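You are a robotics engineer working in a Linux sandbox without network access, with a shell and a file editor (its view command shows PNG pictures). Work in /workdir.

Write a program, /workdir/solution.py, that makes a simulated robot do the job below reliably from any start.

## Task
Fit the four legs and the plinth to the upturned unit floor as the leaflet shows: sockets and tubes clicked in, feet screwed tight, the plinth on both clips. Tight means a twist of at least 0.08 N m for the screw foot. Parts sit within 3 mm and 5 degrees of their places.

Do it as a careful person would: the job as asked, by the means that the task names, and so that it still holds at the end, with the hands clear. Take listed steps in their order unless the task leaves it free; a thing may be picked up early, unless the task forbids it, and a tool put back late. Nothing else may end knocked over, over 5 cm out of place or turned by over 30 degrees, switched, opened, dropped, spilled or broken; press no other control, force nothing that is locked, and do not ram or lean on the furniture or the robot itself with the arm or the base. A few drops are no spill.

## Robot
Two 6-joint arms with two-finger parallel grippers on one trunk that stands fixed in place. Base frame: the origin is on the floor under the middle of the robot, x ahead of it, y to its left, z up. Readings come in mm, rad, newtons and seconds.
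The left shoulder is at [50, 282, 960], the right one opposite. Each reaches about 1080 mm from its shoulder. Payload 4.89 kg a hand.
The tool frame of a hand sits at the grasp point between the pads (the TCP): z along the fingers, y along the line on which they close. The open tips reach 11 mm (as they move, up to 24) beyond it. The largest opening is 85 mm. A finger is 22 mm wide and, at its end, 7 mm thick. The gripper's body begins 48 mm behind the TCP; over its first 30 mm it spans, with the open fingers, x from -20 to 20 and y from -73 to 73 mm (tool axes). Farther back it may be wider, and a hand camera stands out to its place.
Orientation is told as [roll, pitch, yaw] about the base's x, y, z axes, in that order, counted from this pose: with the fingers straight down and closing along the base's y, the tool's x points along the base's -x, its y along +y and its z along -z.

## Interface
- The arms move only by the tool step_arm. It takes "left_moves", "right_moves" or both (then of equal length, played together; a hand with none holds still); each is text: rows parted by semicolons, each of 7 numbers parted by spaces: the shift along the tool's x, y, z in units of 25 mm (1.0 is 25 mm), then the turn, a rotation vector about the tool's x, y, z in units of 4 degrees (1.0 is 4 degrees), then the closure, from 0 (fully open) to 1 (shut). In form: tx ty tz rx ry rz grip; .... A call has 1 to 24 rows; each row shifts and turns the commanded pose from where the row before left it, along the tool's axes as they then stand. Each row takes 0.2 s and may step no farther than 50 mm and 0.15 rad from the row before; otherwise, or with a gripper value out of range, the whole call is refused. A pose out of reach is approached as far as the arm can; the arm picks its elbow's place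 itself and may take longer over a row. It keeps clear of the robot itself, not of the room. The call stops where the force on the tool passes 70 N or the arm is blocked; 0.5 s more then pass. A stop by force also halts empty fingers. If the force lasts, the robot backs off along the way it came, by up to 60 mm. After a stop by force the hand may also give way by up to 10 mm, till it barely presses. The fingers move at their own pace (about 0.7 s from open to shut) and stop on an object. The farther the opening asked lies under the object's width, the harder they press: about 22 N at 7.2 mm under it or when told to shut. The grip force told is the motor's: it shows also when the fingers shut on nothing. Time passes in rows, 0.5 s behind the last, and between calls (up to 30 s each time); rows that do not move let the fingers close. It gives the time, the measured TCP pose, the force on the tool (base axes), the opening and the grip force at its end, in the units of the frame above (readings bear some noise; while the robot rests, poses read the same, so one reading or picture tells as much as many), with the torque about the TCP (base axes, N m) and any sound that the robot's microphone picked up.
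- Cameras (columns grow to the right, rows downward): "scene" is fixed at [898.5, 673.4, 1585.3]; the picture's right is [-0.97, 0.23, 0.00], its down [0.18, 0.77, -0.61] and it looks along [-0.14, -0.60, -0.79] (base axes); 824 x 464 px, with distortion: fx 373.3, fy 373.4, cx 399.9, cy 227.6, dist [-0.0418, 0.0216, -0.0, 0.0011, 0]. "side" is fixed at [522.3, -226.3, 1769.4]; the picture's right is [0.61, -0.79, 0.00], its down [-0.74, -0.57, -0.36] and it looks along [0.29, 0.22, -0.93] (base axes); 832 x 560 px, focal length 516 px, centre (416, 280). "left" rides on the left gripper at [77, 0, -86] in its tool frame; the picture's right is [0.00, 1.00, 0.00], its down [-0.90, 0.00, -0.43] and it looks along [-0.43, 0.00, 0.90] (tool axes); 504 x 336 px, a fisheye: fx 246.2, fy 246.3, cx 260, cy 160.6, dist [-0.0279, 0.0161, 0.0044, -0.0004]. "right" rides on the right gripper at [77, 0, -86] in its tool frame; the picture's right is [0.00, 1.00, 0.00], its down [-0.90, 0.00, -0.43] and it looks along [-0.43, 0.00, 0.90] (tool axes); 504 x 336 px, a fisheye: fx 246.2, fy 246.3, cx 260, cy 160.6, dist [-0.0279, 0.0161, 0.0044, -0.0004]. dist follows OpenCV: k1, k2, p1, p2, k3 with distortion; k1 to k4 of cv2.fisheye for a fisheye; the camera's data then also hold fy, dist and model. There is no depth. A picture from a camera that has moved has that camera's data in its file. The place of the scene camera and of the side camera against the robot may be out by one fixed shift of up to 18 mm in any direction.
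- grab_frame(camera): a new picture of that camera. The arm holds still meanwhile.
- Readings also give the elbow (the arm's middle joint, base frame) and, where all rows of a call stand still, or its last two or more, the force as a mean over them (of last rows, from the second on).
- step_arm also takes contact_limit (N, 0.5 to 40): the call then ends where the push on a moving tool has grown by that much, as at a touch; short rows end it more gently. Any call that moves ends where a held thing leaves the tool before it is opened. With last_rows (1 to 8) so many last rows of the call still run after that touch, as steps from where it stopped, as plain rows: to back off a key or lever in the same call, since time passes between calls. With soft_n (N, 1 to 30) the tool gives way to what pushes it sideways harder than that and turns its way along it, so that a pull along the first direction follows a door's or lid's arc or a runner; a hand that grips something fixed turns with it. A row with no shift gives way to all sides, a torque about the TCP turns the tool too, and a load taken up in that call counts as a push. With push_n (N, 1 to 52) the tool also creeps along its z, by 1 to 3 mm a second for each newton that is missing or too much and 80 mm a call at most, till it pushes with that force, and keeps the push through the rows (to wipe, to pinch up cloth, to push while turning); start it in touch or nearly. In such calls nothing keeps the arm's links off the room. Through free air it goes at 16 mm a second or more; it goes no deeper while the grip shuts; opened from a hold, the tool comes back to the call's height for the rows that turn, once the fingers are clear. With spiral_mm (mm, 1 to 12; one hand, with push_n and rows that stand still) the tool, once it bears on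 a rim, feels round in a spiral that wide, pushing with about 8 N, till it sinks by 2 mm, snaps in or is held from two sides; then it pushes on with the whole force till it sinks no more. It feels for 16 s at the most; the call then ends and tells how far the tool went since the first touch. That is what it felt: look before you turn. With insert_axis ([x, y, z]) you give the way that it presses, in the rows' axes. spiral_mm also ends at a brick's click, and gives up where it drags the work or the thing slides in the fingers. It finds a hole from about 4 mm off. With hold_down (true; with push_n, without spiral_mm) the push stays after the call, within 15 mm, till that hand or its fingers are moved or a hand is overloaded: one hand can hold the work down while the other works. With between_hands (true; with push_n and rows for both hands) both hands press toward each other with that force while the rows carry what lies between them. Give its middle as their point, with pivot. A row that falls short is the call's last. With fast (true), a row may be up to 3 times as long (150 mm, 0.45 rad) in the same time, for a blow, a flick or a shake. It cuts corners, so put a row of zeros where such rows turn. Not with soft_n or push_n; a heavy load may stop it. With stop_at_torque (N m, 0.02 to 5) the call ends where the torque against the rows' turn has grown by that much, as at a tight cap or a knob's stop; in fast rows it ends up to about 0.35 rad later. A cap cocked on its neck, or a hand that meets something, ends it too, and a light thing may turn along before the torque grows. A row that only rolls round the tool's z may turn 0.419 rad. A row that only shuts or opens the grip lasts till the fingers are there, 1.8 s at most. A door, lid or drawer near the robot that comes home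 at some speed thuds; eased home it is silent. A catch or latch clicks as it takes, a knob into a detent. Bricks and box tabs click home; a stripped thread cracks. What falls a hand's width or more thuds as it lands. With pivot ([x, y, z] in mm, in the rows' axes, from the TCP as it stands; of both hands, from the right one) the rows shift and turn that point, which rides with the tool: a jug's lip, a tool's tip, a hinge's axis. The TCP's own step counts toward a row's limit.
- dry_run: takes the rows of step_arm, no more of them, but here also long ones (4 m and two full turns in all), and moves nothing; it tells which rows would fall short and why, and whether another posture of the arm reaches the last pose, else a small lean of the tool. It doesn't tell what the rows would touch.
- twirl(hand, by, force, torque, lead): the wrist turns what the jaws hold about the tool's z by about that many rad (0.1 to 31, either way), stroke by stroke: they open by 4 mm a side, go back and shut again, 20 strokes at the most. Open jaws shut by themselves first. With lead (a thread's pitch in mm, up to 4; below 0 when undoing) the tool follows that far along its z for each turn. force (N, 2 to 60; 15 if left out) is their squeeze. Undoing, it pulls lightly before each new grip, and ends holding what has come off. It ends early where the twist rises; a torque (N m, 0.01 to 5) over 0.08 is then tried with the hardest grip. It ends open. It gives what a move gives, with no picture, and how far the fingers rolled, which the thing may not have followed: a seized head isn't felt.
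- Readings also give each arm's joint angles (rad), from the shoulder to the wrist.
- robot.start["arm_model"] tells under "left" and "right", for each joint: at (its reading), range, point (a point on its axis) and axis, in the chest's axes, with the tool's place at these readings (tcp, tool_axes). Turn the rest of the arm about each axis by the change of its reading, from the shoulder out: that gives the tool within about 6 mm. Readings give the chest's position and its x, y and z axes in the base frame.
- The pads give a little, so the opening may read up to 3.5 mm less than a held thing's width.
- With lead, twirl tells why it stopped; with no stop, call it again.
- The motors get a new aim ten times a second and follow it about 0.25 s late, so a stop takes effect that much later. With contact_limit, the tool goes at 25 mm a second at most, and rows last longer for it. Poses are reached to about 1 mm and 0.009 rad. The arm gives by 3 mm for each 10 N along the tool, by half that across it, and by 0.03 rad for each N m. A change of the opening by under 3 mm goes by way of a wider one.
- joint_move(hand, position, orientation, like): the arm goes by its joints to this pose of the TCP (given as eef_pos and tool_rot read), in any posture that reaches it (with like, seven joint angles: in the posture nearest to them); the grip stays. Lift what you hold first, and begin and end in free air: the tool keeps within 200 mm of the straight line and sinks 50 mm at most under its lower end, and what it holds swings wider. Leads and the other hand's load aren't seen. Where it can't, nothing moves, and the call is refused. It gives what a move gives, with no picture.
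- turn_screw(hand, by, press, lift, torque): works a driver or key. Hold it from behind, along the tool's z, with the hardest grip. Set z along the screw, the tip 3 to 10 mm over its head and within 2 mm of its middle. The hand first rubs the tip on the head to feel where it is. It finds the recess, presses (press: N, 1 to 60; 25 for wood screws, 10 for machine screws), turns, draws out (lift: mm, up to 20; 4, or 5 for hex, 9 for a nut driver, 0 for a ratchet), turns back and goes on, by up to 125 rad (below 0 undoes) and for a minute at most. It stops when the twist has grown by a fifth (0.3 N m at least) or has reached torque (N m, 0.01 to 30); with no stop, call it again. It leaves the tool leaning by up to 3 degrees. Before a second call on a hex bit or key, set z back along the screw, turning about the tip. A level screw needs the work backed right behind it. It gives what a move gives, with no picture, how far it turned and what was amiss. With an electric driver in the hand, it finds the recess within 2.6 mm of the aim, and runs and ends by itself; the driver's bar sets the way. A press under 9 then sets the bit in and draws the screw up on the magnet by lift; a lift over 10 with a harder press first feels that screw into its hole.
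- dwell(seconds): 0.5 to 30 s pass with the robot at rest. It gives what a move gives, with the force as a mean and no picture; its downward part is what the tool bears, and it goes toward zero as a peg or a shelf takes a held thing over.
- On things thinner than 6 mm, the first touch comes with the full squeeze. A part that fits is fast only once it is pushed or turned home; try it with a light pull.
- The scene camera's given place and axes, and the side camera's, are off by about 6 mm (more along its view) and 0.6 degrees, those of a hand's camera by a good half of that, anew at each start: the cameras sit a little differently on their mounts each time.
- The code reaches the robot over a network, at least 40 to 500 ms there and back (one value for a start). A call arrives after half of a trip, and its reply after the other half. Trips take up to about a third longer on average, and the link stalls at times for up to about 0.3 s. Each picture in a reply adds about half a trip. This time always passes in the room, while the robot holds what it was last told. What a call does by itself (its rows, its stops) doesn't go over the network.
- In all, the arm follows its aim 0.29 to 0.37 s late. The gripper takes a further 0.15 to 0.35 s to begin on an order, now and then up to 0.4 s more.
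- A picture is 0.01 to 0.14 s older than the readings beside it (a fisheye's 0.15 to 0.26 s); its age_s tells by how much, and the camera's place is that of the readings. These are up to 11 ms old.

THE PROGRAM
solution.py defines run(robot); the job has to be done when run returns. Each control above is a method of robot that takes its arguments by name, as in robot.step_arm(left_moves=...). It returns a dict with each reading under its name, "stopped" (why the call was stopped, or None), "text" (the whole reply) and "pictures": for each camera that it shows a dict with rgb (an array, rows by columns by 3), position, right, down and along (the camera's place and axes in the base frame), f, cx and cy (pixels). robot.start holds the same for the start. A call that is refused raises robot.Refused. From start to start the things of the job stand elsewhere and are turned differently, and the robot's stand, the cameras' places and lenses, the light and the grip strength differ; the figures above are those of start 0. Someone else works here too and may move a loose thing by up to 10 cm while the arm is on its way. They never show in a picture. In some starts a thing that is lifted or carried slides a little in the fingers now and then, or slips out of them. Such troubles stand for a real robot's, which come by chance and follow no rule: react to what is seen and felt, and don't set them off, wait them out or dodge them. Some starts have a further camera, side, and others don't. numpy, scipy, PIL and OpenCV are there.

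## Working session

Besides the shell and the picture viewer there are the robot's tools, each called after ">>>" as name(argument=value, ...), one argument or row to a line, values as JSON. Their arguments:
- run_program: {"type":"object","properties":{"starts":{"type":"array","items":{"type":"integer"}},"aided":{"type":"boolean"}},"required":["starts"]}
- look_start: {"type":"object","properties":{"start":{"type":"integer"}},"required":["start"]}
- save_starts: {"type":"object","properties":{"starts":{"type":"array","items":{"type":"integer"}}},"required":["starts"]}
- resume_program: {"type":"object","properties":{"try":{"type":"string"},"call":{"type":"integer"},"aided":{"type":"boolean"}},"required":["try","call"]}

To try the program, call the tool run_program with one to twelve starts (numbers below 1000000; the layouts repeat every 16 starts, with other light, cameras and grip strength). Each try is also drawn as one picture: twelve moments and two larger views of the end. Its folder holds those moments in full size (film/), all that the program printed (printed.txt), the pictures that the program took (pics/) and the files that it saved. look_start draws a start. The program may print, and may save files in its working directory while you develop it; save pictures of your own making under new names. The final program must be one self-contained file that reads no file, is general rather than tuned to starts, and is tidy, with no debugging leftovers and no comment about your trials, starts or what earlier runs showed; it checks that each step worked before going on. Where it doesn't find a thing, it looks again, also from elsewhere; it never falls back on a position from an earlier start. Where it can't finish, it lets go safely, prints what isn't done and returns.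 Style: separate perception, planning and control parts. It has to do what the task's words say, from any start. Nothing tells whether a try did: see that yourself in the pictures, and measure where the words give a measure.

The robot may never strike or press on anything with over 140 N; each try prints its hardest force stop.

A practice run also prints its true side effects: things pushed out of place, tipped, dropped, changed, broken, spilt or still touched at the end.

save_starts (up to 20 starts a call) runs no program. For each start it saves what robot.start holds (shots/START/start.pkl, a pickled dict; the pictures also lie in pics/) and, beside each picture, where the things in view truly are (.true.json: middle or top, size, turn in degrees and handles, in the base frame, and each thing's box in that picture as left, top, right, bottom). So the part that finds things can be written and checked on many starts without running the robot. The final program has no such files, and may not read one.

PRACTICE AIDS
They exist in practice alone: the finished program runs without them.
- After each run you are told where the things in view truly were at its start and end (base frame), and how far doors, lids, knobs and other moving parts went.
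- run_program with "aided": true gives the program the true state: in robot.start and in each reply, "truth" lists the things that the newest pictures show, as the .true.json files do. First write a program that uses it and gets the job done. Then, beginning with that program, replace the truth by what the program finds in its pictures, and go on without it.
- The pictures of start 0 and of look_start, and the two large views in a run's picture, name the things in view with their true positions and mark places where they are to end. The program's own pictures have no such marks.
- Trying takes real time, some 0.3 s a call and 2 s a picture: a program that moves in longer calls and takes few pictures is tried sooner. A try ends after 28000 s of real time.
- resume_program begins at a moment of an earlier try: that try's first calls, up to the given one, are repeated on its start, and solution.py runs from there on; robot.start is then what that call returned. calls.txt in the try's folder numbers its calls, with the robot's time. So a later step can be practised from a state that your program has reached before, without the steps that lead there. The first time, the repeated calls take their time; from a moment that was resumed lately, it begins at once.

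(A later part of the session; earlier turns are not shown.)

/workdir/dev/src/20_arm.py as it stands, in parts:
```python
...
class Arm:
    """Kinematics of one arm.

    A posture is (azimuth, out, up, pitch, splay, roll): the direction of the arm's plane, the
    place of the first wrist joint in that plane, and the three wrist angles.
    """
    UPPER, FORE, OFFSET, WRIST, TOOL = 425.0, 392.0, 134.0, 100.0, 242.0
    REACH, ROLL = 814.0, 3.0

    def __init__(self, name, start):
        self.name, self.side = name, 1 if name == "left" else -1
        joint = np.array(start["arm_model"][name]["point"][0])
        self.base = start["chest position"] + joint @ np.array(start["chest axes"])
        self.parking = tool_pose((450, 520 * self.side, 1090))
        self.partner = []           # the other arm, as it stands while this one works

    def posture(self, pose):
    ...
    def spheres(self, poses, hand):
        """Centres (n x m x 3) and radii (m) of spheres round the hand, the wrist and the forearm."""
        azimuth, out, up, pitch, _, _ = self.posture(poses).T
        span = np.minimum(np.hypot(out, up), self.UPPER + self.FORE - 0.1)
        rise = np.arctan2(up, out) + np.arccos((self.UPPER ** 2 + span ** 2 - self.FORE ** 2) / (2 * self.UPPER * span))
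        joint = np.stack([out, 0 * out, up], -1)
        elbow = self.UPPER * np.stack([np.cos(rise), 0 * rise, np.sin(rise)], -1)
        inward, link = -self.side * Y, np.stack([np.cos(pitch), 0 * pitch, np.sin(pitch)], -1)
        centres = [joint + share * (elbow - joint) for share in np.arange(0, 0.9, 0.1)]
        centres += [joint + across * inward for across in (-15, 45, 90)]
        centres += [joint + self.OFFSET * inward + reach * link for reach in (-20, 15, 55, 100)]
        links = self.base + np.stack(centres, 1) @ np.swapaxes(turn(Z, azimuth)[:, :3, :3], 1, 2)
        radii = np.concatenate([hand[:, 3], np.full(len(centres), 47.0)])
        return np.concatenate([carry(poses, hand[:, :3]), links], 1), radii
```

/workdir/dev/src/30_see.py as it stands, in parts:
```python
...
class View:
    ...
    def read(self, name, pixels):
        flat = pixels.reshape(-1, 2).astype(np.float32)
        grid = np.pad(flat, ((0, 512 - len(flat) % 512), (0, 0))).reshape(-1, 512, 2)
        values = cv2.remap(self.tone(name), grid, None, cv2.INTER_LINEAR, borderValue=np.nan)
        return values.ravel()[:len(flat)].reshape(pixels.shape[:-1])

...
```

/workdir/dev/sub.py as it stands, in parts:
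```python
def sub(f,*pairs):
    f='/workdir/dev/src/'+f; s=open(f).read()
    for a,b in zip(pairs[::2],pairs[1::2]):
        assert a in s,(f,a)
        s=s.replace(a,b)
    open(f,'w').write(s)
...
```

```bash
cd /workdir; sed -n 300,642p dev/src/60_job.py
```

```text
            hand = self.carrier
            if standing:
                spin = heading(inverse(world.panel.pose) @ hand.load.pose)
                return self.mount(hand, leg, world.seat(shape, leg) @ turn(Z, spin))
            self.lift(hand)
        hand.grasp.tries += 1
        self.mount(hand, leg, self.bring(hand, leg))

    def clear_way(self, parts):
        """Moves a part that cannot be fitted from where it lies, or one that is in its way."""
        plan = plan_way_clear(self.hands, parts, self.world)
        if plan is None:
            self.look_again(parts[0].middle)
            raise Failure(f"a {parts[0].shape.name} is out of reach")
        part, grasp, pose = plan
        self.take(part, grasp)
        self.lift(grasp.hand)
        self.set_down(grasp.hand, pose)

    def draw_panel_near(self):
        """Slides the panel a little by a socket, where the arm could not reach the plinth's seat otherwise."""
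        world = self.world
        plan = plan_drag(self.hands, world) if world.stock(PLINTH) else None
        self.drags_left = self.drags_left - 1 if plan else 0
        if plan:
            leg, grasp, offset = plan
            hand = grasp.hand
            self.reach_for(world.fitted[SOCKET, leg], grasp)
            hand.close_on(SOCKET, grasp.width, grasp.room)
            world.fit(SOCKET, leg, world.seat(SOCKET, leg))
            start = hand.place
            hand.feel(frame(origin=offset) @ start, 20, 4)
            way = (hand.place - start)[:3, 3] * (1, 1, 0)
            world.move_panel(dragged(world.panel.pose, leg, [way / 10] * 10)[-1] @ inverse(world.panel.pose))
            hand.grip(grasp.opening)
            hand.rise(60)
            views = self.look_at(world.panel.pose[:3, 3], 3, height=310)
            if not seek_panel(views, world):
                raise Failure("the panel is not to be seen where it was")

    # ---- the feet

    def grip_foot(self, strokes, yaw, level):
        hand = strokes.hand
        hand.grip(WIDTH[FOOT] + ROOMS[0])
        hand.follow(strokes.arc(strokes.yaw, yaw, (level, level)))
        hand.arrive(strokes.at(yaw, level), 0.8)
        hand.close_on(FOOT, WIDTH[FOOT])

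    def take_foot(self, strokes, level):
        """Comes down round a foot and grips it, first crosswise, which sets the leg upright."""
        hand, crosswise = strokes.hand, strokes.first - 85 * DEG
        hand.set_opening(WIDTH[FOOT] + ROOMS[0])
        self.travel(hand, strokes.at(crosswise, level + 32))
        if hand.feel(strokes.at(crosswise, level)):
            raise Failure("the fingers met something on their way to a foot")
        self.grip_foot(strokes, crosswise, level)
        self.grip_foot(strokes, strokes.first, level)

    def turn_foot(self, strokes, most, level=0.0):
        """Turns the gripped foot down its thread, by an angle or to the stroke's end; returns how far."""
        if strokes.yaw - strokes.last < min(most, 20 * DEG):
            self.grip_foot(strokes, strokes.first, level)
        start = strokes.yaw
        angle = min(most, start - strokes.last)
        levels = level - 0.3, max(level - PITCH * angle / (2 * np.pi), 0) - 0.3
        strokes.hand.follow(strokes.arc(start, start - angle, levels, np.clip(angle / 8, 0.02, 0.2)))
        return angle

    def leave_foot(self, strokes):
        """Lets go of a foot, after a push that lays its socket flat and so leaves the leg plumb."""
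        strokes.hand.bear_down(25)
        strokes.hand.grip(WIDTH[FOOT] + ROOMS[0])
        strokes.hand.rise(40, 20)

    def tighten(self, leg):
        """Screws a foot down till the wrist feels the twist asked for at the end of three turns running."""
        world = self.world
        strokes, twists, turns = plan_strokes(self.hands, leg, world), [0.0], 0.0
        level = float(np.clip(world.fitted[FOOT, leg].pose[2, 3] - strokes.seat[2, 3], 0, THREAD))
        self.take_foot(strokes, level)
        while level > 1.5 or min(twists[-3:]) < TIGHT:
            if turns > THREAD / PITCH + 2:
                raise Failure("a foot turns without coming tight")
            turned = self.turn_foot(strokes, 20 * DEG if twists[-1] >= TIGHT else 90 * DEG, level) / (2 * np.pi)
            twists.append(strokes.hand.read("moment")[2])
            turns, level = turns + turned, max(level - PITCH * turned, 0)
            world.fit(FOOT, leg, raised(world.seat(FOOT, leg), level))
        self.leave_foot(strokes)
        self.check_foot(leg, strokes.hand)
        self.tight.add(leg)

    def check_foot(self, leg, hand):
        """Looks whether a foot has gone all the way down."""
        world = self.world
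        foot = find_on_leg(FOOT, leg, self.look_at(world.fitted[FOOT, leg].middle, 3, [hand]), world)
        if foot is None:
            raise Failure("a foot is not to be seen on its leg")
        level = (foot.pose - world.seated(FOOT, leg))[2, 3]
        world.fit(FOOT, leg, raised(world.seat(FOOT, leg), level if level > 2.2 else 0))
        if level > 2.2:
            raise Failure("a foot is not all the way down")

    def clip_angle(self, leg, hand):
        """How far clockwise a leg has to turn for its clip to face outward; a little below zero if it is past."""
        world, clip = self.world, self.world.fitted[CLIP, leg]
        views = self.look_at(carry(clip.pose, np.array([[0, 40, 24.0]]))[0], 3, [hand], 215)
        clip.pose, agreement = find_tongue(clip, views, world.things([clip]))
        if agreement < 0.4:
            raise Failure("a clip is not to be seen on its leg")
        return (heading(inverse(world.panel.pose) @ clip.pose) + FACING) % (2 * np.pi) - FACING

    def face_clip(self, leg):
        """Turns a whole leg on by its tight foot, which takes the clip along, till the tongue points outward."""
        strokes, clip = plan_strokes(self.hands, leg, self.world), self.world.fitted[CLIP, leg]
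        angle = self.clip_angle(leg, strokes.hand)
        if angle < FACING:
            return self.faced.add(leg)
        angle -= 0.5 * DEG if angle < 20 * DEG else 10 * DEG
        clip.pose = clip.pose @ turn(Z, -angle)
        self.take_foot(strokes, 0)
        while angle > 0.5 * DEG:
            angle -= self.turn_foot(strokes, angle)
        self.leave_foot(strokes)

    # ---- the plinth

    def tip_out(self, plinth, grasp):
        """Tips the plinth in its stand with loose fingers, closes a skewed pinch on it and works it out."""
        hand = grasp.hand
        tipped, *stations = plan_tip_out(plinth, grasp)
        hand.grip(grasp.width + ROOMS[0] + 4)
        hand.follow(line(hand.place, tipped, 3, 0.04))
        hand.arrive(tipped)
        hand.close_on(PLINTH, grasp.width, grasp.room)
        least = hand.opening - 2.5
        for station in stations:
            hand.hoist(station)
            if hand.opening < least:
                raise Failure("the plinth slides in the fingers")
            least = grasp.width - 4
        grasp.source = plinth.pose @ shift(0, -110 * np.sign(grasp.tool[1, 2]), self.world.table - plinth.pose[2, 3])
        grasp.tool, grasp.square, grasp.room = raised(grasp.square, 2), None, ROOMS[0]

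    def bring_plinth(self, hand):
        """Takes the held plinth in front of the legs, where the other hand's camera checks how it hangs."""
        world, grasp, other = self.world, hand.grasp, self.other(hand)
        if apart(hand.load.pose, world.panel.pose @ PLINTH_READY) > 30:
            run_in = plan_run_in(grasp, world)
            self.travel(hand, run_in[0])
            if hand.follow(through(run_in, 20), contact_limit=6):
                raise Failure("the plinth met something on its way to the legs")
        hand.arrive(world.panel.pose @ PLINTH_READY @ grasp.tool)
        views = self.look_at(carry(world.panel.pose, np.array([[0, 100, 70.0]]))[0], 3, [other])
        self.active = hand
        if not follow_panel(views, world, other.partner):
            raise Failure("the panel is not where it was")
        pose = follow_plinth(hand.load, views, world.things() + hand.bulk(hand.place), hand.place)
        if pose is None:
            raise Failure("the plinth is not to be seen in the hand")
        grasp.tool = inverse(pose) @ hand.place
        hand.arrive(world.panel.pose @ PLINTH_READY @ grasp.tool, 0.8)

    def hang_plinth(self, hand):
        """Lays the plinth against the tongues and lowers its pockets over them."""
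        world = self.world

        def at(out, height):
            return world.panel.pose @ shift(0, out, height) @ PLINTH_SEAT @ hand.grasp.tool

        def offset():
            return (inverse(world.seated(PLINTH, None)) @ hand.load.pose)[:3, 3]

        hand.feel(at(-3, PLINTH_READY[2, 3]), 2.0, 1.0)
        out = float(np.clip(offset()[1] + 0.3, -2, 1))
        hand.feel(at(out, 4), 6.0, 2.5)
        if offset()[2] > 6:
            hand.press(6, 3)
        hand.feel(at(offset()[1], -3), 4.0, 1.2)
        if offset()[2] > 3:
            raise Failure("the plinth did not go down onto the clips")
        world.fit(PLINTH, None, PLINTH_SEAT)
        self.plinth_grasp = hand.grasp
        self.let_go(hand)

    def fit_plinth(self):
        if self.carrier is None:
            plinth = self.world.stock(PLINTH)[0]
            grasp = plan_plinth(self.hands, plinth, self.world)
            if grasp is None:
                self.look_again(plinth.middle)
                raise Failure("the plinth is out of reach")
            self.take(plinth, grasp)
            self.lift(grasp.hand)
        self.carrier.grasp.tries += 1
        self.bring_plinth(self.carrier)
        self.hang_plinth(self.carrier)

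    def retake_plinth(self):
        """Takes hold of the hanging plinth again, so that the clips can be seen to."""
        world, grasp = self.world, self.plinth_grasp
        self.reach_for(world.fitted[PLINTH, None], grasp)
        grasp.hand.close_on(PLINTH, grasp.width, grasp.room)
        del world.fitted[PLINTH, None]
        grasp.hand.grasp = grasp
        self.faced.clear()

    def put_plinth_back(self, hand):
        """Takes the held plinth away from the legs the way that it came, and stands it where it stood."""
        world, grasp = self.world, hand.grasp
        if apart(hand.load.pose, world.seated(PLINTH, None)) < 60:
            way = plan_run_in(grasp, world)[::-1]
            unhooked = raised(hand.place, max(way[0][2, 3] - hand.place[2, 3], 0))
            if hand.follow(through([hand.place, unhooked] + way, 10), contact_limit=15):
                raise Failure("the plinth does not come free")
        self.travel(hand, hand.pulled_in(raised(grasp.source, 45) @ grasp.tool))
        self.slide_on(hand, grasp.source @ grasp.tool)
        world.loose.append(hand.load)
        self.faced.clear()
        self.let_go(hand)

    def inspect(self):
        """A last look at the whole; a plinth that is not in its place on both clips is taken off again."""
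        world = self.world
        views, plinth = self.check_panel(), world.fitted[PLINTH, None]
        pose = follow_plinth(plinth, views, world.things([plinth]))
        if pose is None:
            raise Failure("the plinth is not to be seen on its clips")
        plinth.pose, plinth.views = pose, views
        offset = length(plinth.middle - Thing(PLINTH, world.seated(PLINTH, None)).middle)
        self.inspected = offset < 4 and not any(clip_is_askew(leg, views, world) for leg in FRONT_LEGS)
        if not self.inspected and self.rehangs_left:
            self.rehangs_left -= 1
            self.retake_plinth()

    # ---- the whole job

    def open_steps(self):
        """The steps that are still to do, in the leaflet's order: (what it is, the shape it takes, how it is done)."""
        world = self.world
        if world is None or world.work_area is None:
            yield "find the panel and the parts", None, self.survey
            return
        for shape in SEAT_LEVEL:
            legs = [leg for kind, leg in PLACES if kind is shape]
            for leg in sorted(legs, key=lambda leg: -round((world.first_place @ world.seat(shape, leg))[0, 3])):
                if (shape, leg) not in world.fitted:
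                    yield f"fit the {shape.name} of leg {leg + 1}", shape, partial(self.fit_part, shape, leg)
                if shape is FOOT and leg not in self.tight:
                    yield f"tighten the foot of leg {leg + 1}", None, partial(self.tighten, leg)
            if shape is SOCKET and self.drags_left:
                yield "bring the panel within reach", None, self.draw_panel_near
        if (PLINTH, None) not in world.fitted:
            for leg in sorted(set(FRONT_LEGS) - self.faced):
                yield f"turn the clip of leg {leg + 1} outward", None, partial(self.face_clip, leg)
            yield "hang the plinth on its clips", PLINTH, self.fit_plinth
        if not self.inspected:
            yield "check the finished work", None, self.inspect

    def do(self, shape, action):
        """One try at a step, once the hands and the stock are ready for it."""
        hand = self.carrier
        self.note_partners()
        if hand and (hand.grasp.shape is not shape or hand.grasp.tries >= 3):
            self.set_down(hand)
        elif shape and not hand and not self.world.stock(shape):
            self.check_panel()
            self.search()
        else:
            action()

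    def get_clear(self):
        """Opens the fingers unless they hold a loose part, and takes them up and away from the work."""
        hand = self.carrier or self.active
        self.link.play({hand: []}, rest=3)
        if hand.grasp and not hand.holds(hand.grasp.width):
            hand.grasp = None
        if hand.grasp and hand.grasp.shape is PLINTH:
            hand.rise(max(self.world.table + 50 - hand.load.pose[2, 3], 0), 5, contact_limit=20)
            return
        if not hand.grasp:
            hand.grip(min(hand.opening + 16, FULL_OPENING))
        hand.rise(max(self.world.table + 230 - hand.place[2, 3], 0), contact_limit=20)

    def recover(self):
        """Finds out how things stand after a setback."""
        world, place = self.world, (self.carrier or self.active).place
        if world is None or world.work_area is None:
            return
        world.tried.append(place)
        self.get_clear()
        if self.carrier and self.carrier.grasp.shape is PLINTH:
            return
        self.faced.clear()
        if world.panel.distance(place[None, :3, 3] * (1, 1, 0) + world.table * Z)[0] < 60:
            self.check_panel()
        self.look_again(place[:3, 3])
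        if not self.carrier and any(self.missing(shape) > 0 for shape in STOCK):
            self.check_panel()
        if not self.carrier and any(self.missing(shape) > 0 for shape in STOCK):
            self.search()

    def attempt(self, action, *arguments):
        """Does something; tells of a failure, or of pictures that no fit can use, and returns whether all went well."""
        try:
            action(*arguments)
        except (Failure, ValueError, IndexError) as trouble:
            print(f"Setback: {trouble}")
            return False
        return True

    def assemble(self):
        tries = {}
        while step := next(self.open_steps(), None):
            name, shape, action = step
            tries[name] = tries.get(name, 0) + 1
            if tries[name] > MOST_TRIES:
                break
            if not self.attempt(self.do, shape, action):
                any(self.attempt(self.recover) for _ in range(3))

    def put_down_here(self, hand):
        """Lowers the held part onto whatever is under it, and lets go."""
        drop = carry(hand.load.pose, hand.grasp.shape.rim)[:, 2].min() - self.world.table
        hand.feel(raised(hand.place, -drop - 3), 3.0, 5.0)
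        self.let_go(hand)

    def stand_down(self):
        """Leaves nothing in the hands, and takes them clear of the work."""
        for way in (self.set_down, self.set_down, self.put_down_here):
            if self.carrier and not self.attempt(way, self.carrier):
                self.attempt(self.get_clear)
        for hand in (self.active, self.other(self.active)):
            if self.world and not hand.grasp:
                self.attempt(self.park, hand)


def run(robot):
    fitter = Fitter(robot)
    fitter.assemble()
    fitter.stand_down()
    left = [name for name, _, _ in fitter.open_steps()]
    print("Not done: " + "; ".join(left) if left else "Done: the four legs and the plinth are fitted.")
```

```bash
cd /workdir; cat dev/t4.py; cat dev/mock.py; cat dev/hooks.py; cat dev/lib.py; cat dev/x1.py; ls; ls runs 2>/dev/null | tail -5
```

```text
exec(open('/workdir/dev/lib.py').read())
import os
def world_of(s):
    f=f'/tmp/world{s}.pkl'
    if not os.path.exists(f):
        views,T,st,p,a=calibrated(s); w=World(p); w.table_outline=find_table(views,w.table)
        w.loose+=find_plinth(views,w.table); w.boards=find_boards(views,w)
        w.loose+=find_parts((SOCKET,TUBE,FOOT),views,w,BENCH); w.loose+=find_parts((CLIP,),views,w,BENCH); w.holder=find_holder(views,w)
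        pickle.dump((p.pose,w.table_outline,w.loose[0].pose,[(b.shape.solids[0].low,b.shape.solids[0].high,b.pose) for b in w.boards],[(t.shape.name,t.pose) for t in w.loose[1:]],w.holder.pose,st),open(f,'wb'))
    p,o,pl,b,l,h,st=pickle.load(open(f,'rb'))
    w=World(Thing(PANEL,p)); w.table_outline=o; w.boards=[Thing(Shape('board','white',(Box(a,c),)),q) for a,c,q in b]
    w.loose=[Thing({k.name:k for k in STOCK}[n],q) for n,q in l]+[Thing(PLINTH,pl)]; w.holder=Thing(HOLDER,h)
    w.work_area=ConvexHull([t.middle[:2] for t in w.loose if t.shape is not PLINTH]).equations
    arms=[Arm(n,st) for n in ('left','right')]
    for a,b in zip(arms,arms[::-1]): a.place=a.parking; a.partner=b.bulk(b.parking)
    return w,arms
def lean_of(g): return round(np.arcsin(-g.tool[2,0])/DEG)
if __name__=='__main__':
  for s in [int(a) for a in sys.argv[1:]] or STARTS:
    w,arms=world_of(s); out=[]; t0=time.time()
    for shape in (SOCKET,TUBE,CLIP,FOOT):
        for _ in range(3*(shape is TUBE)):
            d=plan_drag(arms,w)
            if d:
                P=dragged(w.panel.pose,d[0],[d[2]/10]*10)[-1]; w.move_panel(P@inverse(w.panel.pose)); c=inverse(w.first_place)@P
                out.append(f'DRAG{d[0]}{d[1].hand.name[0]}{d[2][:2].round()}->{length(c[:3,3]):.0f}mm,{heading(c)/DEG:.0f}deg')
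            else: break
        legs=sorted(FRONT_LEGS if shape is CLIP else range(4),key=lambda l:-(w.panel.pose@w.seat(shape,l))[0,3])
        for leg in legs:
            for _ in range(4):
                r=plan_fitting(arms,w.stock(shape),leg,w)
                if r: break
                q=plan_way_clear(arms,w.stock(shape),w)
                if not q: break
                out.append(f'RELAY {q[0].shape.name}{q[0].middle[:2].round()}->{q[2][:2,3].round()}'); q[0].pose=q[2]
            if r is None: out.append(f'NONE-{shape.name}{leg}'); w.loose.remove(w.stock(shape)[0])
            else:
                p,g=r; w.loose.remove(p); m=w.panel.pose@plan_mount(g,leg,w)@g.tool
                a=g.hand; st=a.pulled_in(raised(p.pose@g.tool,50)); en=a.pulled_in(raised(m,ENTRY[shape]+30))
                try: path=plan_travel(a,st,en,g.spheres,w); hi=max(q[2,3] for q in path)
                except Failure: hi=-1
                if g.cost>2+2*(shape is CLIP) or hi<0: out.append(f"{shape.name[0]}{a.name[0]}{lean_of(g):+d}:{g.cost:.1f}{'n' if g.room<10 else ''}{'!' if hi<0 else ''}")
            w.fit(shape,leg,w.seat(shape,leg))
            if shape is FOOT:
                try: k=plan_strokes(arms,leg,w); out+=[f"({k.hand.name[0]}{k.lean/DEG:.0f},{(k.first-k.last)/DEG:.0f})"]*bool(k.lean)
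                except Failure: out.append('(NOSCREW)')
    pl=w.stock(PLINTH)[0]; g=plan_plinth(arms,pl,w); w.loose=[]
    if g:
        out.append(f'P{lean_of(g)}:{g.cost:.1f}')
        try: r=plan_run_in(g,w); plan_travel(g.hand,raised(pl.pose@g.tool,45),r[0],g.spheres,w)
        except Failure as e: out.append(str(e))
    else: out.append('NOPLINTH')
    print(s,f'{time.time()-t0:.0f}s',' '.join(out).replace('array',''))
"""control-flow smoke test: ideal kinematics, perception stubbed, random failures"""
import sys,os
os.makedirs('/tmp/mock',exist_ok=True); os.chdir('/tmp/mock')
exec(open('/workdir/dev/t4.py').read().split("if __name__")[0])
S=int(sys.argv[1]); P=float(sys.argv[2]); rng=np.random.default_rng(int(sys.argv[3]) if len(sys.argv)>3 else 0)
log,T,st=pickle.load(open(f'/workdir/runs/010_start{S}/survey.pkl','rb'))
class Mock:
    class Refused(Exception): pass
    def __init__(s):
        s.start=dict(st,pictures={}); s.r=dict(st); s.n=0; s.pics={h:[p for g,p,w in log if g==h] for h in ('left','right')}; s.k={'left':0,'right':0}
        s.pose={h:frame(Rotation.from_euler('xyz',st[h+'_tool_rot']).as_matrix(),st[h+'_eef_pos'])@TOOL_DOWN for h in s.pics}; s.t=0
    def step_arm(s,**k):
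        s.r=dict(s.r,stopped=None,heard=None,text='')
        for h in s.pose:
            if h+'_moves' not in k: continue
            rows=np.array([[float(x) for x in r.split()] for r in k[h+'_moves'].split(';')]); assert len(rows)<=24; s.t+=.2*len(rows)+.7
            for r in rows:
                assert length(r[:3])<=2 and (length(r[3:6])*4*DEG<=.15 or length(r[3:5])<1e-2 and abs(r[5])*4*DEG<.419),r
                s.pose[h]=s.pose[h]@frame(Rotation.from_rotvec(r[3:6]*4*DEG).as_matrix(),r[:3]*25)
            w=85*(1-rows[-1,6]); s.r[h+'_width']=w+12*any(abs(w+12-x)<.1 for x in (46,37,56,16,58,42))
            if 'push_n' in k: s.r.update(stopped='sank',heard='snap' if rng.random()>3*P else None)
            s.r[h+'_moment']=[0,0,.14 if rng.random()<.7 else .03]
            s.r[h+'_eef_pos']=s.pose[h][:3,3]; s.r[h+'_tool_rot']=Rotation.from_matrix((s.pose[h]@TOOL_DOWN)[:3,:3]).as_euler('xyz')
            if F.hands[h=='right'].slack(s.pose[h])<-3: print('OUT OF REACH',h,s.pose[h][:3,3])
        if rng.random()<P/3 and F.world and F.world.work_area is not None: s.r['heard']='thud'
        s.r['t']=s.t; return s.r
    def grab_frame(s,camera):
        s.k[camera]+=1; return {'pictures':{camera:s.pics[camera][(s.k[camera]-1)%len(s.pics[camera])]}}
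exec(open('/workdir/dev/hooks.py').read())
_sv=Scout.survey
def survey(s):
    global follow_part,gone_parts,follow_panel,seek_panel,follow_held,follow_plinth,find_on_leg,find_tongue,share_in_view,find_parts,clip_is_askew
    _sv(s); print('survey',len(s.world.loose)); known=list(s.world.loose)
    follow_part=lambda *a: rng.random()>P; gone_parts=lambda *a: []; follow_panel=lambda *a: rng.random()>P; seek_panel=lambda *a: True
    follow_held=follow_plinth=lambda p,*a: p.pose; share_in_view=lambda *a: 0
    find_on_leg=lambda k,l,v,w: w.fitted.get((k,l)); find_tongue=lambda c,*a: (c.pose,1); clip_is_askew=lambda *a: rng.random()<.4
    la=Scout.look_again
    def again(s,p):
        keep=list(s.world.loose); la(s,p); s.world.loose=keep
    Scout.look_again=again; find_parts=lambda *a: []
Scout.survey=survey
_i=Fitter.__init__
def init(s,r): global F; F=s; _i(s,r)
Fitter.__init__=init
m=Mock(); t0=time.time(); run(m); print(f'sim {m.t:.0f}s cpu {time.time()-t0:.0f}s', _S['calls'])


# ---------------- dev hooks
import pickle as _pk, time as _tm, traceback as _tb
np.set_printoptions(precision=2, suppress=True, linewidth=200)
_log = open('log.txt', 'w'); _S = {'truth': {}, 'calls': 0, 't': 0}
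def note(*a):
    print(f"[{_S['calls']} t{_S['t']:.0f}]", *a, file=_log, flush=True)
class _Spy:
    def __init__(s, r): s.r = r; s.Refused = r.Refused; s.start = r.start
    def __getattr__(s, n):
        f = getattr(s.r, n)
        def g(**k):
            out = f(**k); _S['calls'] += 1; _S['t'] = out.get('t', _S['t'])
            if out.get('truth') and n == 'grab_frame': _S['truth'] = out['truth']
            if out.get('stopped') or out.get('heard') or 'out of reach' in out.get('text', ''):
                note('  !', str(out.get('stopped'))[:90], '|', out.get('heard'), '| REACH' * ('out of reach' in out['text']))
            return out
        return g
def _err(part):
    c = carry(part.pose, np.array([[0, 7, 15.] if part.shape is CLIP else [0, -4, 70.]]))[0] if part.shape in (CLIP, PLINTH) else part.middle
    ts = [t for t in _S['truth'] if t['name'].split()[-1] == part.shape.name]
    if not ts: return f'{part.shape.name} at {c.round()} T{slant(part.pose)/DEG:.0f}'
    t = min(ts, key=lambda t: length(c - t['centre']))
    y = f" dyaw{wrap(heading(part.pose) - t['yaw'] * DEG) / DEG:.1f}" if part.shape in (CLIP, PANEL, PLINTH) else ''
    return f"{part.shape.name} {c.round()} err{(c - t['centre']).round(1)} T{slant(part.pose)/DEG:.0f}/{t['tilt']}{y}"
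def _wrap(owner, name, after=None, before=None):
    f = owner[name] if isinstance(owner, dict) else getattr(owner, name)
    def g(*a, **k):
        if before: before(*a, **k)
        out = f(*a, **k)
        if after: after(out, *a, **k)
        return out
    if isinstance(owner, dict): owner[name] = g
    else: setattr(owner, name, g)
G = globals()
_wrap(Scout, 'survey', lambda o, s: note('survey', _err(s.world.panel), len(s.world.loose), [_err(p) for p in s.world.loose if p.merit < .55]))
_wrap(Fitter, 'reach_for', before=lambda s, p, g: note('PICK', p.shape.name, p.middle.round(), f'T{slant(p.pose)/DEG:.0f}', g.hand.name, 'lean', round(np.arcsin(-g.tool[2, 0]) / DEG), 'cost', round(g.cost, 1), 'open', g.opening))
_wrap(G, 'follow_part', lambda o, p, v, w: note('  see', o, _err(p)))
_wrap(G, 'follow_panel', lambda o, v, w, *a: note('  panel', o, _err(w.panel)))
_wrap(G, 'follow_held', lambda o, p, t, *a: note('  held', _err(p), '->', _err(Thing(p.shape, o)).split('err')[-1]))
_wrap(Hand, 'press', lambda o, h, *a: note('  press', h.place[:3, 3].round(1), h.read('wrist_force'), h.opening))
_wrap(Scout, 'look_again', lambda o, s, p: note('  again', p.round(), [s.missing(k) for k in STOCK], [_err(q) for q in s.world.loose if length(q.middle - p) < 250 and (slant(q.pose) > .1 or q.merit < .6)]))
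_wrap(Scout, 'search', lambda o, s: note('  search', [s.missing(k) for k in STOCK], [_err(q) for q in s.world.loose if slant(q.pose) > .1]))
_wrap(Scout, 'check_panel', lambda o, s: note('  checked', _err(s.world.panel), ' '.join(k.name[0] + str(l) for k, l in s.world.fitted)))
_wrap(G, 'find_on_leg', lambda o, k, l, *a: note('   onleg', k.name, l, o and (round(o.merit, 2), _err(o))))
_wrap(G, 'follow_plinth', lambda o, p, *a: note('  plinth', _err(p), '->', o is not None and _err(Thing(PLINTH, o))))
_wrap(G, 'plan_drag', lambda o, *a: o and note('DRAG', o[0], o[2]))
_wrap(G, 'seek_panel', lambda o, v, w: note('  seek', o, _err(w.panel), apart(w.panel.pose, w.first_place), heading(inverse(w.first_place) @ w.panel.pose) / DEG))
_wrap(Fitter, 'set_down', before=lambda s, h, p=None: note('SETDOWN', h.grasp.shape.name, p is not None and p[:3, 3].round()))
_wrap(Hand, 'feel', lambda o, h, p, l=6, *a: l < 5 and note('  feel', l, o, (h.place - p)[:3, 3], h.read('wrist_force')))
def _ck(s, *a):
    if s.world is None or s.world.work_area is None or s.carrier: return
    save_state(f"ck{_S['calls']}.pkl", s.world, [h.camera for h in s.hands], {k: getattr(s, k) for k in ('tight', 'faced', 'drags_left', 'sweeps')} | {'active': s.active.name, 'closure': [h.closure for h in s.hands]})
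_wrap(Fitter, 'do', before=lambda s, *a: (_ck(s), note('STEP', next(s.open_steps())[0])))
def _end(o, s):
    T = {(t['name'], tuple(t['centre'])): t for c in ('scene', 'side') if c in s.link.robot.start['pictures'] for t in s.link.robot.grab_frame(camera=c).get('truth') or []}
    P = [t for t in T.values() if t['name'][-5:] == 'panel']
    if not P: return
    P = shift(*P[0]['centre']) @ turn(Z, P[0]['yaw'] * DEG) @ shift(0, 0, 9); out = []
    for t in T.values():
        k = t['name'].split()[-1]; c = carry(inverse(P), np.array([t['centre']], float))[0]
        if k in ('socket', 'tube', 'foot', 'clip'):
            c[:2] -= min(PANEL.holes, key=lambda h: length(c[:2] - h)); c -= {'socket': (0, 0, 9), 'tube': (0, 0, 67.5), 'foot': (0, 0, 130), 'clip': (0, 7, 45)}[k]
        elif k == 'plinth': c -= (0, 113, 70)
        else: continue
        out.append(f"{k[0]}{c.round(1)}T{t['tilt']}" + (f"y{wrap(t['yaw'] * DEG - heading(P)) / DEG:.0f}" if k in ('clip', 'plinth') else ''))
    note('FINAL', ' '.join(sorted(out)))
_wrap(Fitter, 'stand_down', _end)
RESUME = None
_init = Fitter.__init__
def _resume(s, robot):
    _init(s, robot)
    if RESUME and robot.start['t'] > 1:
        s.world, extra = load_state(RESUME, [h.camera for h in s.hands]); _S['calls'] = int(RESUME.split('ck')[-1][:-4])
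        s.active = s.hands[extra.pop('active') == 'right']
        for h, c in zip(s.hands, extra.pop('closure')): h.closure = c
        vars(s).update(extra)
Fitter.__init__ = _resume
def _clips(o, s, *a):
    _S['truth'] = s.hands[0].link.robot.grab_frame(camera='scene').get('truth') or []
    note('  true', [(t['name'][-4:], t['centre'], t['yaw'], t['tilt']) for t in _S['truth'] if t['name'][-4:] in ('clip', 'foot', 'anel') and t['centre'][2] > 760])
_TW = []
_wrap(Fitter, 'turn_foot', lambda o, s, st, *a: _TW.append(f"{o / DEG:.0f}:{st.hand.read('moment')[2] * 100:.0f}"))
_wrap(Fitter, 'leave_foot', lambda o, s, st: (note('  turns', st.hand.name, round(st.lean / DEG), *_TW), _TW.clear()))
_wrap(Fitter, 'clip_angle', lambda o, s, leg, h: note('  clip', round(o / DEG, 1), _err(s.world.fitted[CLIP, leg])))
_run, _print = run, print
def print(*a, **k):
    if not k: note('SAYS', *a)
    _print(*a, **k)
def run(robot):
    try: _run(_Spy(robot))
    except Exception: note('CRASH', _tb.format_exc())
    note('END')
_wrap(Hand, 'bear_down', lambda o, h, *a: _TW.append(f"bear{h.read('wrist_force')[2]:.0f}"))
_wrap(G, 'clip_is_askew', lambda o, l, *a: o and note('  ASKEW', l))
import glob,pickle,sys,time,warnings
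warnings.simplefilter('ignore')
exec(compile(''.join(open(f).read() for f in sorted(glob.glob('/workdir/dev/src/*.py'))),'src','exec'))
open('/tmp/src.py','w').write(''.join(open(f).read() for f in sorted(glob.glob('/workdir/dev/src/*.py'))))
np.set_printoptions(precision=1,suppress=True,linewidth=170)
def old_survey(d):
    cams={'L':Camera(),'R':Camera()}
    views=[View(pickle.load(open(f'{d}/{h}{k}.pkl','rb'))[0],cams[h],85) for k in range(9) for h in 'LR']
    T=pickle.load(open(f'{d}/truth.pkl','rb')); return views,T
def draw(view,things,scale=2,crop=None,tone=None,others=(),span=3):
    im=view.rgb[...,::-1] if tone is None else np.repeat((np.clip(view.tone(tone),0,1)*255).astype(np.uint8)[...,None],3,2)
    im=(255*(im/255.)**.75).astype(np.uint8); im[view.free==0]=im[view.free==0]//2+np.array([60,0,0],np.uint8)
    im=cv2.resize(im,None,fx=scale,fy=scale,interpolation=cv2.INTER_CUBIC)
    for t in things:
        e=find_edges(view,t,[o for o in list(things)+list(others) if o is not t],span,edge_tone(t.shape,span))
        for u,o in zip(view.project(e.points),e.offset):
            cv2.circle(im,tuple(np.round((u+.5)*scale-.5).astype(int)),1,(0,255,0) if abs(o)<.8 else (0,0,255),-1)
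    if crop is not None: im=im[max(0,int(crop[1]*scale)):int(crop[3]*scale),max(0,int(crop[0]*scale)):int(crop[2]*scale)]
    return im
def tile(ims,cols,out='/workdir/pics/m.png'):
    h=max(i.shape[0] for i in ims)+4;w=max(i.shape[1] for i in ims)+4
    W=np.zeros(((len(ims)+cols-1)//cols*h,cols*w,3),np.uint8)
    for k,i in enumerate(ims): W[k//cols*h:k//cols*h+i.shape[0],k%cols*w:k%cols*w+i.shape[1]]=i if i.ndim==3 else i[...,None]
    cv2.imwrite(out,W)
STARTS=[0,1,2,3,4,6,7,8,9,10,13,14]
def survey_data(s):
    log,T,st=pickle.load(open(f'/workdir/runs/010_start{s}/survey.pkl','rb'))
    cams={'left':Camera(),'right':Camera()}
    seen={}
    for t in T:
        if t: seen[(t['name'],tuple(t['centre']))]=t
    return [View(p,cams[h],w) for h,p,w in log],list(seen.values()),st
def calibrated(s):
    views,T,st=survey_data(s); p=find_panel(views[:14]); balance_white(views,p); a=calibrate(views,p); return views,T,st,p,a
def compare(parts,T):
    out=[]; left=list(parts)
    for t in T:
        n=[k for k in ('socket','tube','foot','clip') if k in t['name']]
        if not n: continue
        def c(p): return carry(p.pose,np.array([[0,7,15.]]))[0] if p.shape is CLIP else p.middle
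        p=min(left,key=lambda p:np.linalg.norm(c(p)-t['centre']),default=None)
        if p is None or np.linalg.norm(c(p)-t['centre'])>25: out.append(f"MISS {n[0]} {t['centre']} T{t['tilt']}"); continue
        left.remove(p); e=c(p)-t['centre']; dt=slant(p.pose)/DEG-t['tilt']; dy=wrap(heading(p.pose)-t['yaw']*DEG)/DEG if p.shape is CLIP and t['tilt']<5 else 0
        if p.shape.name!=n[0] or np.linalg.norm(e)>2.5 or abs(dt)>4 or abs(dy)>4 or p.merit<.6: out.append(f"{n[0]}{'' if p.shape.name==n[0] else '->'+p.shape.name} {[int(x) for x in t['centre']]} T{t['tilt']} e{e.round(1)} dt{dt:.0f} dy{dy:.0f} m{p.merit:.2f}")
    return out+[f'EXTRA {p.shape.name} {p.middle.round()} T{slant(p.pose)/DEG:.0f} m{p.merit:.2f}' for p in left]
import json,os,re
def run_views(d,openings={}):
    """call number -> View, cameras calibrated from the run's survey"""
    cams={'left':Camera(),'right':Camera()}; V={}
    calls=[int(l.split()[0]) for l in open(f'/workdir/runs/{d}/calls.txt') if 'grab_frame' in l]
    files=sorted([f for f in glob.glob(f'/workdir/runs/{d}/pics/*.png') if int(os.path.basename(f).split('_')[0])>0],key=lambda f:int(os.path.basename(f).split('_')[0]))
    for n,f in zip(calls[len(calls)-len(files):],files):
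        h=os.path.basename(f)[:-4].split('_')[1]
        if h in cams:
            p=json.load(open(f[:-4]+'.json')); p['rgb']=cv2.imread(f)[...,::-1].copy(); V[int(n)]=(p,h)
    first=[View(p,cams[h],85) for p,h in [V[k] for k in sorted(V)[:20]]]
    p=find_panel(first[:14]); balance_white(first,p); calibrate(first,p)
    def get(n,opening=85):
        v=View(V[n][0],cams[V[n][1]],opening); v.tool=v.nominal@inverse(CAMERA_ON_TOOL); return v
    return get,first,p
def pic_views(d,cams,opening=85):
    out=[]
    for f in sorted(glob.glob(f'/workdir/runs/{d}/pics/*.png'),key=lambda f:int(os.path.basename(f).split('_')[0])):
        n,h=os.path.basename(f)[:-4].split('_')
        if h in cams and int(n)>0:
            p=json.load(open(f[:-4]+'.json')); p['rgb']=cv2.imread(f)[...,::-1].copy(); out.append(View(p,cams[h],opening))
    return out
exec(open('/workdir/dev/ck.py').read())
def at_call(d,n,opening=85):
    """world of the last checkpoint before call n, and a getter for views by call number"""
    cks=sorted(int(f.split('ck')[-1][:-4]) for f in glob.glob(f'/workdir/runs/{d}/ck*.pkl'))
    cams={'left':Camera(),'right':Camera()}
    w,extra=load_state(f'/workdir/runs/{d}/ck{max(c for c in cks if c<n)}.pkl',list(cams.values()))
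    calls=[int(l.split()[0]) for l in open(f'/workdir/runs/{d}/calls.txt') if 'grab_frame' in l]
    files=sorted([f for f in glob.glob(f'/workdir/runs/{d}/pics/*.png') if int(os.path.basename(f).split('_')[0])>0],key=lambda f:int(os.path.basename(f).split('_')[0]))
    F=dict(zip(calls[len(calls)-len(files):],files))
    def get(k,opening=opening):
        f=F[k]; p=json.load(open(f[:-4]+'.json')); p['rgb']=cv2.imread(f)[...,::-1].copy()
        v=View(p,cams[os.path.basename(f)[:-4].split('_')[1]],opening); v.tool=v.nominal@inverse(CAMERA_ON_TOOL); return v
    get.calls=sorted(k for k in F if F[k][:-4].endswith(("left","right")))
    return w,get

RESUME='/workdir/runs/029_start270/ck864.pkl'
_wrap(Hand, 'bear_down', lambda o, h, *a: note('  bear', h.place[:3, 3].round(1), h.read('wrist_force'), h.read('moment')))
_wrap(G, 'clip_is_askew', lambda o, l, *a: note('  askew', l, o))
MOST_TRIES=5
def _run(robot):
    s=Fitter(robot); s.tight.discard(3)
    s.assemble(); s.stand_down(); note([n for n,_,_ in s.open_steps()])
dev
pics
runs
shots
solution.py
start0
sum.py
033_start400
033_start417
033_start434
033_start455
033_start476
```

```bash
cd /workdir; ls /tmp/world*.pkl; sed -i 's/find_table(views,w.table)/find_table(views,w)/' dev/t4.py; sed -i 's/w=World(p); w.table_outline=find_table(views,w)/w=World(p); w.table_outline=find_table(views,w)/' dev/t4.py
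(time python dev/t4.py 0 1 2 3 4 6 > /tmp/t4a.txt 2>&1) 2>&1 | grep real &
(time python dev/t4.py 7 8 9 10 13 14 > /tmp/t4b.txt 2>&1) 2>&1 | grep real; wait; cat /tmp/t4a.txt /tmp/t4b.txt
```

```text
/tmp/world0.pkl
/tmp/world1.pkl
/tmp/world10.pkl
/tmp/world13.pkl
/tmp/world14.pkl
/tmp/world2.pkl
/tmp/world3.pkl
/tmp/world4.pkl
/tmp/world6.pkl
/tmp/world7.pkl
/tmp/world8.pkl
/tmp/world9.pkl
real	1m58.909s
real	2m0.903s
0 18s DRAG3l[-41.  11.]->28mm,-9deg P32:2.3
1 22s P12:0.8
2 18s DRAG3r[-35.   9.]->22mm,-8deg tl+48:2.6 P32:2.4
3 20s sr+48:2.1 P12:0.8
4 21s DRAG3l[-52.  30.]->30mm,-15deg DRAG2l[23.  6.]->21mm,-21deg P36:2.8
6 19s DRAG1r[-23.  -6.]->13mm,-6deg P28:2.3
7 18s P28:1.8
8 19s DRAG3r[-35.   9.]->20mm,-9deg tl+48:2.1 (l6,165) P28:2.3
9 25s P-20:-1.7
10 18s DRAG0l[ 15. -26.]->16mm,-7deg tl+40:2.2 (l6,172) P36:3.1
13 19s DRAG1r[-16.  -9.]->8mm,-5deg P32:2.2
14 21s RELAY tube[816. 396.]->[ 660. -260.] RELAY tube[965. 154.]->[920. 120.] RELAY tube[808. 303.]->[ 880. -180.] sl+48:2.6 P0:0.6
```

```bash
cd /workdir; cat dev/sub.py; python - <<'E'
exec(open('/workdir/dev/sub.py').read())
sub('20_arm.py','''    REACH, ROLL = 814.0, 3.0
''','''    REACH, ROLL, LINK_RADIUS = 814.0, 3.0, 58.0
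''',"np.full(len(centres), 47.0)","np.full(len(centres), self.LINK_RADIUS)")
E
(python dev/t4.py 0 1 2 3 4 6 > /tmp/t4a.txt 2>&1) &
python dev/t4.py 7 8 9 10 13 14 > /tmp/t4b.txt 2>&1; wait; cat /tmp/t4a.txt /tmp/t4b.txt
```

```text
def sub(f,*pairs):
    f='/workdir/dev/src/'+f; s=open(f).read()
    for a,b in zip(pairs[::2],pairs[1::2]):
        assert a in s,(f,a)
        s=s.replace(a,b)
    open(f,'w').write(s)
def between(f,a,b,new):
    f='/workdir/dev/src/'+f; s=open(f).read(); i=s.index(a); j=s.index(b,i+1) if b else len(s)
    open(f,'w').write(s[:i]+new+s[j:])
0 18s DRAG3l[-41.  11.]->28mm,-9deg P32:2.3
1 23s P12:0.8
2 19s DRAG3r[-35.   9.]->22mm,-8deg tl+48:2.6 P32:2.4
3 21s sr+48:2.1 P12:0.8
4 22s DRAG3l[-52.  30.]->30mm,-15deg DRAG2l[23.  6.]->21mm,-21deg P36:2.8
6 19s DRAG1r[-23.  -6.]->13mm,-6deg P28:2.3
7 18s P28:1.8
8 20s DRAG3r[-35.   9.]->20mm,-9deg tl+48:2.1 (l6,165) P28:2.3
9 26s P-20:-1.7
10 19s DRAG0l[ 15. -26.]->16mm,-7deg tl+40:2.2 (l6,172) P36:3.1
13 23s DRAG1r[-16.  -9.]->8mm,-5deg P32:2.2
14 22s RELAY tube[816. 396.]->[ 660. -260.] RELAY tube[965. 154.]->[920. 120.] RELAY tube[808. 303.]->[ 880. -180.] sl+48:2.6 P0:0.6
```

```bash
cd /workdir; grep -n -E "PICK|blocked|SAYS|SETDOWN|STEP" runs/033_start382/log.txt | head -40 | cut -c1-170; ls runs/033_start382 | head -20; grep -n -E "plinth" runs/033_start400/log.txt | cut -c1-200
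```

```text
1:[0 t0] STEP find the panel and the parts
3:[37 t64] STEP fit the socket of leg 1
4:[37 t64] PICK socket [645. 345. 746.] T1 left lean 8 cost 0.7 open 62.0
14:[62 t119] STEP fit the socket of leg 3
15:[62 t119] PICK socket [721. 411. 740.] T1 left lean 0 cost 0.7 open 62.0
24:[85 t156] STEP fit the socket of leg 2
25:[85 t156] PICK socket [573. 224. 741.] T26 left lean -16 cost 0.8 open 62.0
35:[109 t193] STEP fit the socket of leg 4
36:[109 t193] PICK socket [1084.  180.  741.] T1 left lean 40 cost 4.4 open 62.0
39:[122 t212]   ! stopped in row 2 (left hand): the arm was blocked (forearm on something outside); the comm | None 
40:[122 t212] SAYS Setback: a move was stopped: stopped in row 2 (left hand): the arm was blocked (forearm on something outside); the commanded pose is now the measured o
42:[138 t249] STEP fit the socket of leg 4
43:[138 t249] PICK socket [1084.  181.  741.] T1 left lean 40 cost 8.4 open 62.0
46:[152 t279]   ! stopped in row 2 (left hand): the arm was blocked (forearm on something outside); the comm | None 
47:[152 t279] SAYS Setback: a move was stopped: stopped in row 2 (left hand): the arm was blocked (forearm on something outside); the commanded pose is now the measured o
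49:[168 t317] STEP fit the socket of leg 4
50:[168 t317] PICK tube [816. 395. 781.] T0 left lean 16 cost 0.5 open 53.0
54:[184 t349] SETDOWN tube [ 660. -260.  720.]
59:[208 t404] STEP fit the socket of leg 4
60:[208 t404] PICK tube [809. 303. 782.] T0 left lean 40 cost 1.1 open 53.0
64:[221 t431] SETDOWN tube [ 880. -180.  720.]
69:[244 t479] STEP fit the socket of leg 4
70:[244 t479] PICK tube [966. 154. 783.] T1 left lean 24 cost 0.8 open 53.0
74:[259 t510] SETDOWN tube [920. 120. 720.]
76:[260 t512] SAYS Setback: the part slipped out of the fingers
86:[291 t589] STEP fit the socket of leg 4
87:[291 t589] PICK socket [1084.  181.  741.] T1 left lean -48 cost 5.5 open 62.0
97:[315 t631] STEP bring the panel within reach
98:[315 t631] STEP fit the tube of leg 1
99:[315 t631] PICK tube [ 660. -261.  782.] T1 right lean 0 cost 0.6 open 53.0
108:[338 t673] STEP fit the tube of leg 3
109:[338 t673] PICK tube [ 876. -182.  783.] T6 right lean 16 cost 1.0 open 53.0
118:[360 t709] STEP fit the tube of leg 2
119:[360 t709] PICK tube [974.  72. 782.] T1 left lean 24 cost 1.3 open 53.0
128:[385 t756] STEP fit the tube of leg 4
129:[385 t756] PICK tube [1036.  132.  738.] T90 left lean 60 cost 2.8 open 53.0
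133:[396 t771] SAYS Setback: things round the tube are no longer as they were
135:[413 t816] STEP fit the tube of leg 4
136:[413 t816] PICK tube [1037.  138.  738.] T90 left lean 60 cost 6.7 open 53.0
140:[428 t846] SETDOWN tube [900. 379. 742.]
calls.txt
ck1005.pkl
ck1031.pkl
ck1037.pkl
ck1066.pkl
ck109.pkl
ck138.pkl
ck168.pkl
ck208.pkl
ck244.pkl
ck291.pkl
ck315.pkl
ck338.pkl
ck360.pkl
ck37.pkl
ck385.pkl
ck413.pkl
ck451.pkl
ck487.pkl
ck511.pkl
173:[748 t1454] STEP hang the plinth on its clips
174:[748 t1454] PICK plinth [ 810. -355.  795.] T0 right lean 32 cost 2.5 open 32.0
175:[751 t1459]   see True plinth [ 810. -351.  795.] err[ 0.2 -0.3 -0.8] T0/0 dyaw-0.0
176:[756 t1466]   see True plinth [ 810. -351.  795.] err[ 0.1 -0.2 -0.8] T0/0 dyaw0.1
178:[769 t1504]   plinth plinth [933.  42. 840.] err[-0.5 -2.2 28.1] T0/0 dyaw-0.0 -> False
179:[769 t1504] SAYS Setback: the plinth is not to be seen in the hand
180:[770 t1506] STEP hang the plinth on its clips
182:[778 t1524]   plinth plinth [933.  40. 840.] err[-0.3 -1.9 28. ] T0/1 dyaw0.1 -> False
183:[778 t1524] SAYS Setback: the plinth is not to be seen in the hand
184:[779 t1526] STEP hang the plinth on its clips
186:[787 t1544]   plinth plinth [933.  41. 840.] err[-0.5 -1.4 28. ] T0/0 dyaw0.0 -> False
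187:[787 t1544] SAYS Setback: the plinth is not to be seen in the hand
188:[788 t1546] STEP hang the plinth on its clips
189:[788 t1546] SETDOWN plinth False
191:[794 t1571] SAYS Setback: the plinth is no longer between the fingers
197:[828 t1658] STEP hang the plinth on its clips
198:[828 t1658] PICK plinth [ 813. -355.  795.] T0 right lean 32 cost 4.5 open 32.0
199:[831 t1662]   see True plinth [ 813. -351.  795.] err[ 0.1 -0.1 -1.2] T0/0 dyaw0.1
200:[835 t1668]   see True plinth [ 813. -351.  795.] err[ 0.1  0.  -1. ] T0/0 dyaw0.1
202:[849 t1707]   plinth plinth [933.  41. 840.] err[ 0.   0.1 -1.2] T0/1 dyaw-0.1 -> plinth [933.  41. 840.] err[ 0.  -0.4 -0.8] T0/1 dyaw-0.1
214:[871 t1760]   plinth plinth [923.  43. 809.] err[-0.   0.3 -0.9] T0/0 dyaw-0.0 -> plinth [923.  43. 809.] err[-0.1  0.1 -0.6] T1/0 dyaw-0.2
216:[874 t1765] SAYS Done: the four legs and the plinth are fitted.
```

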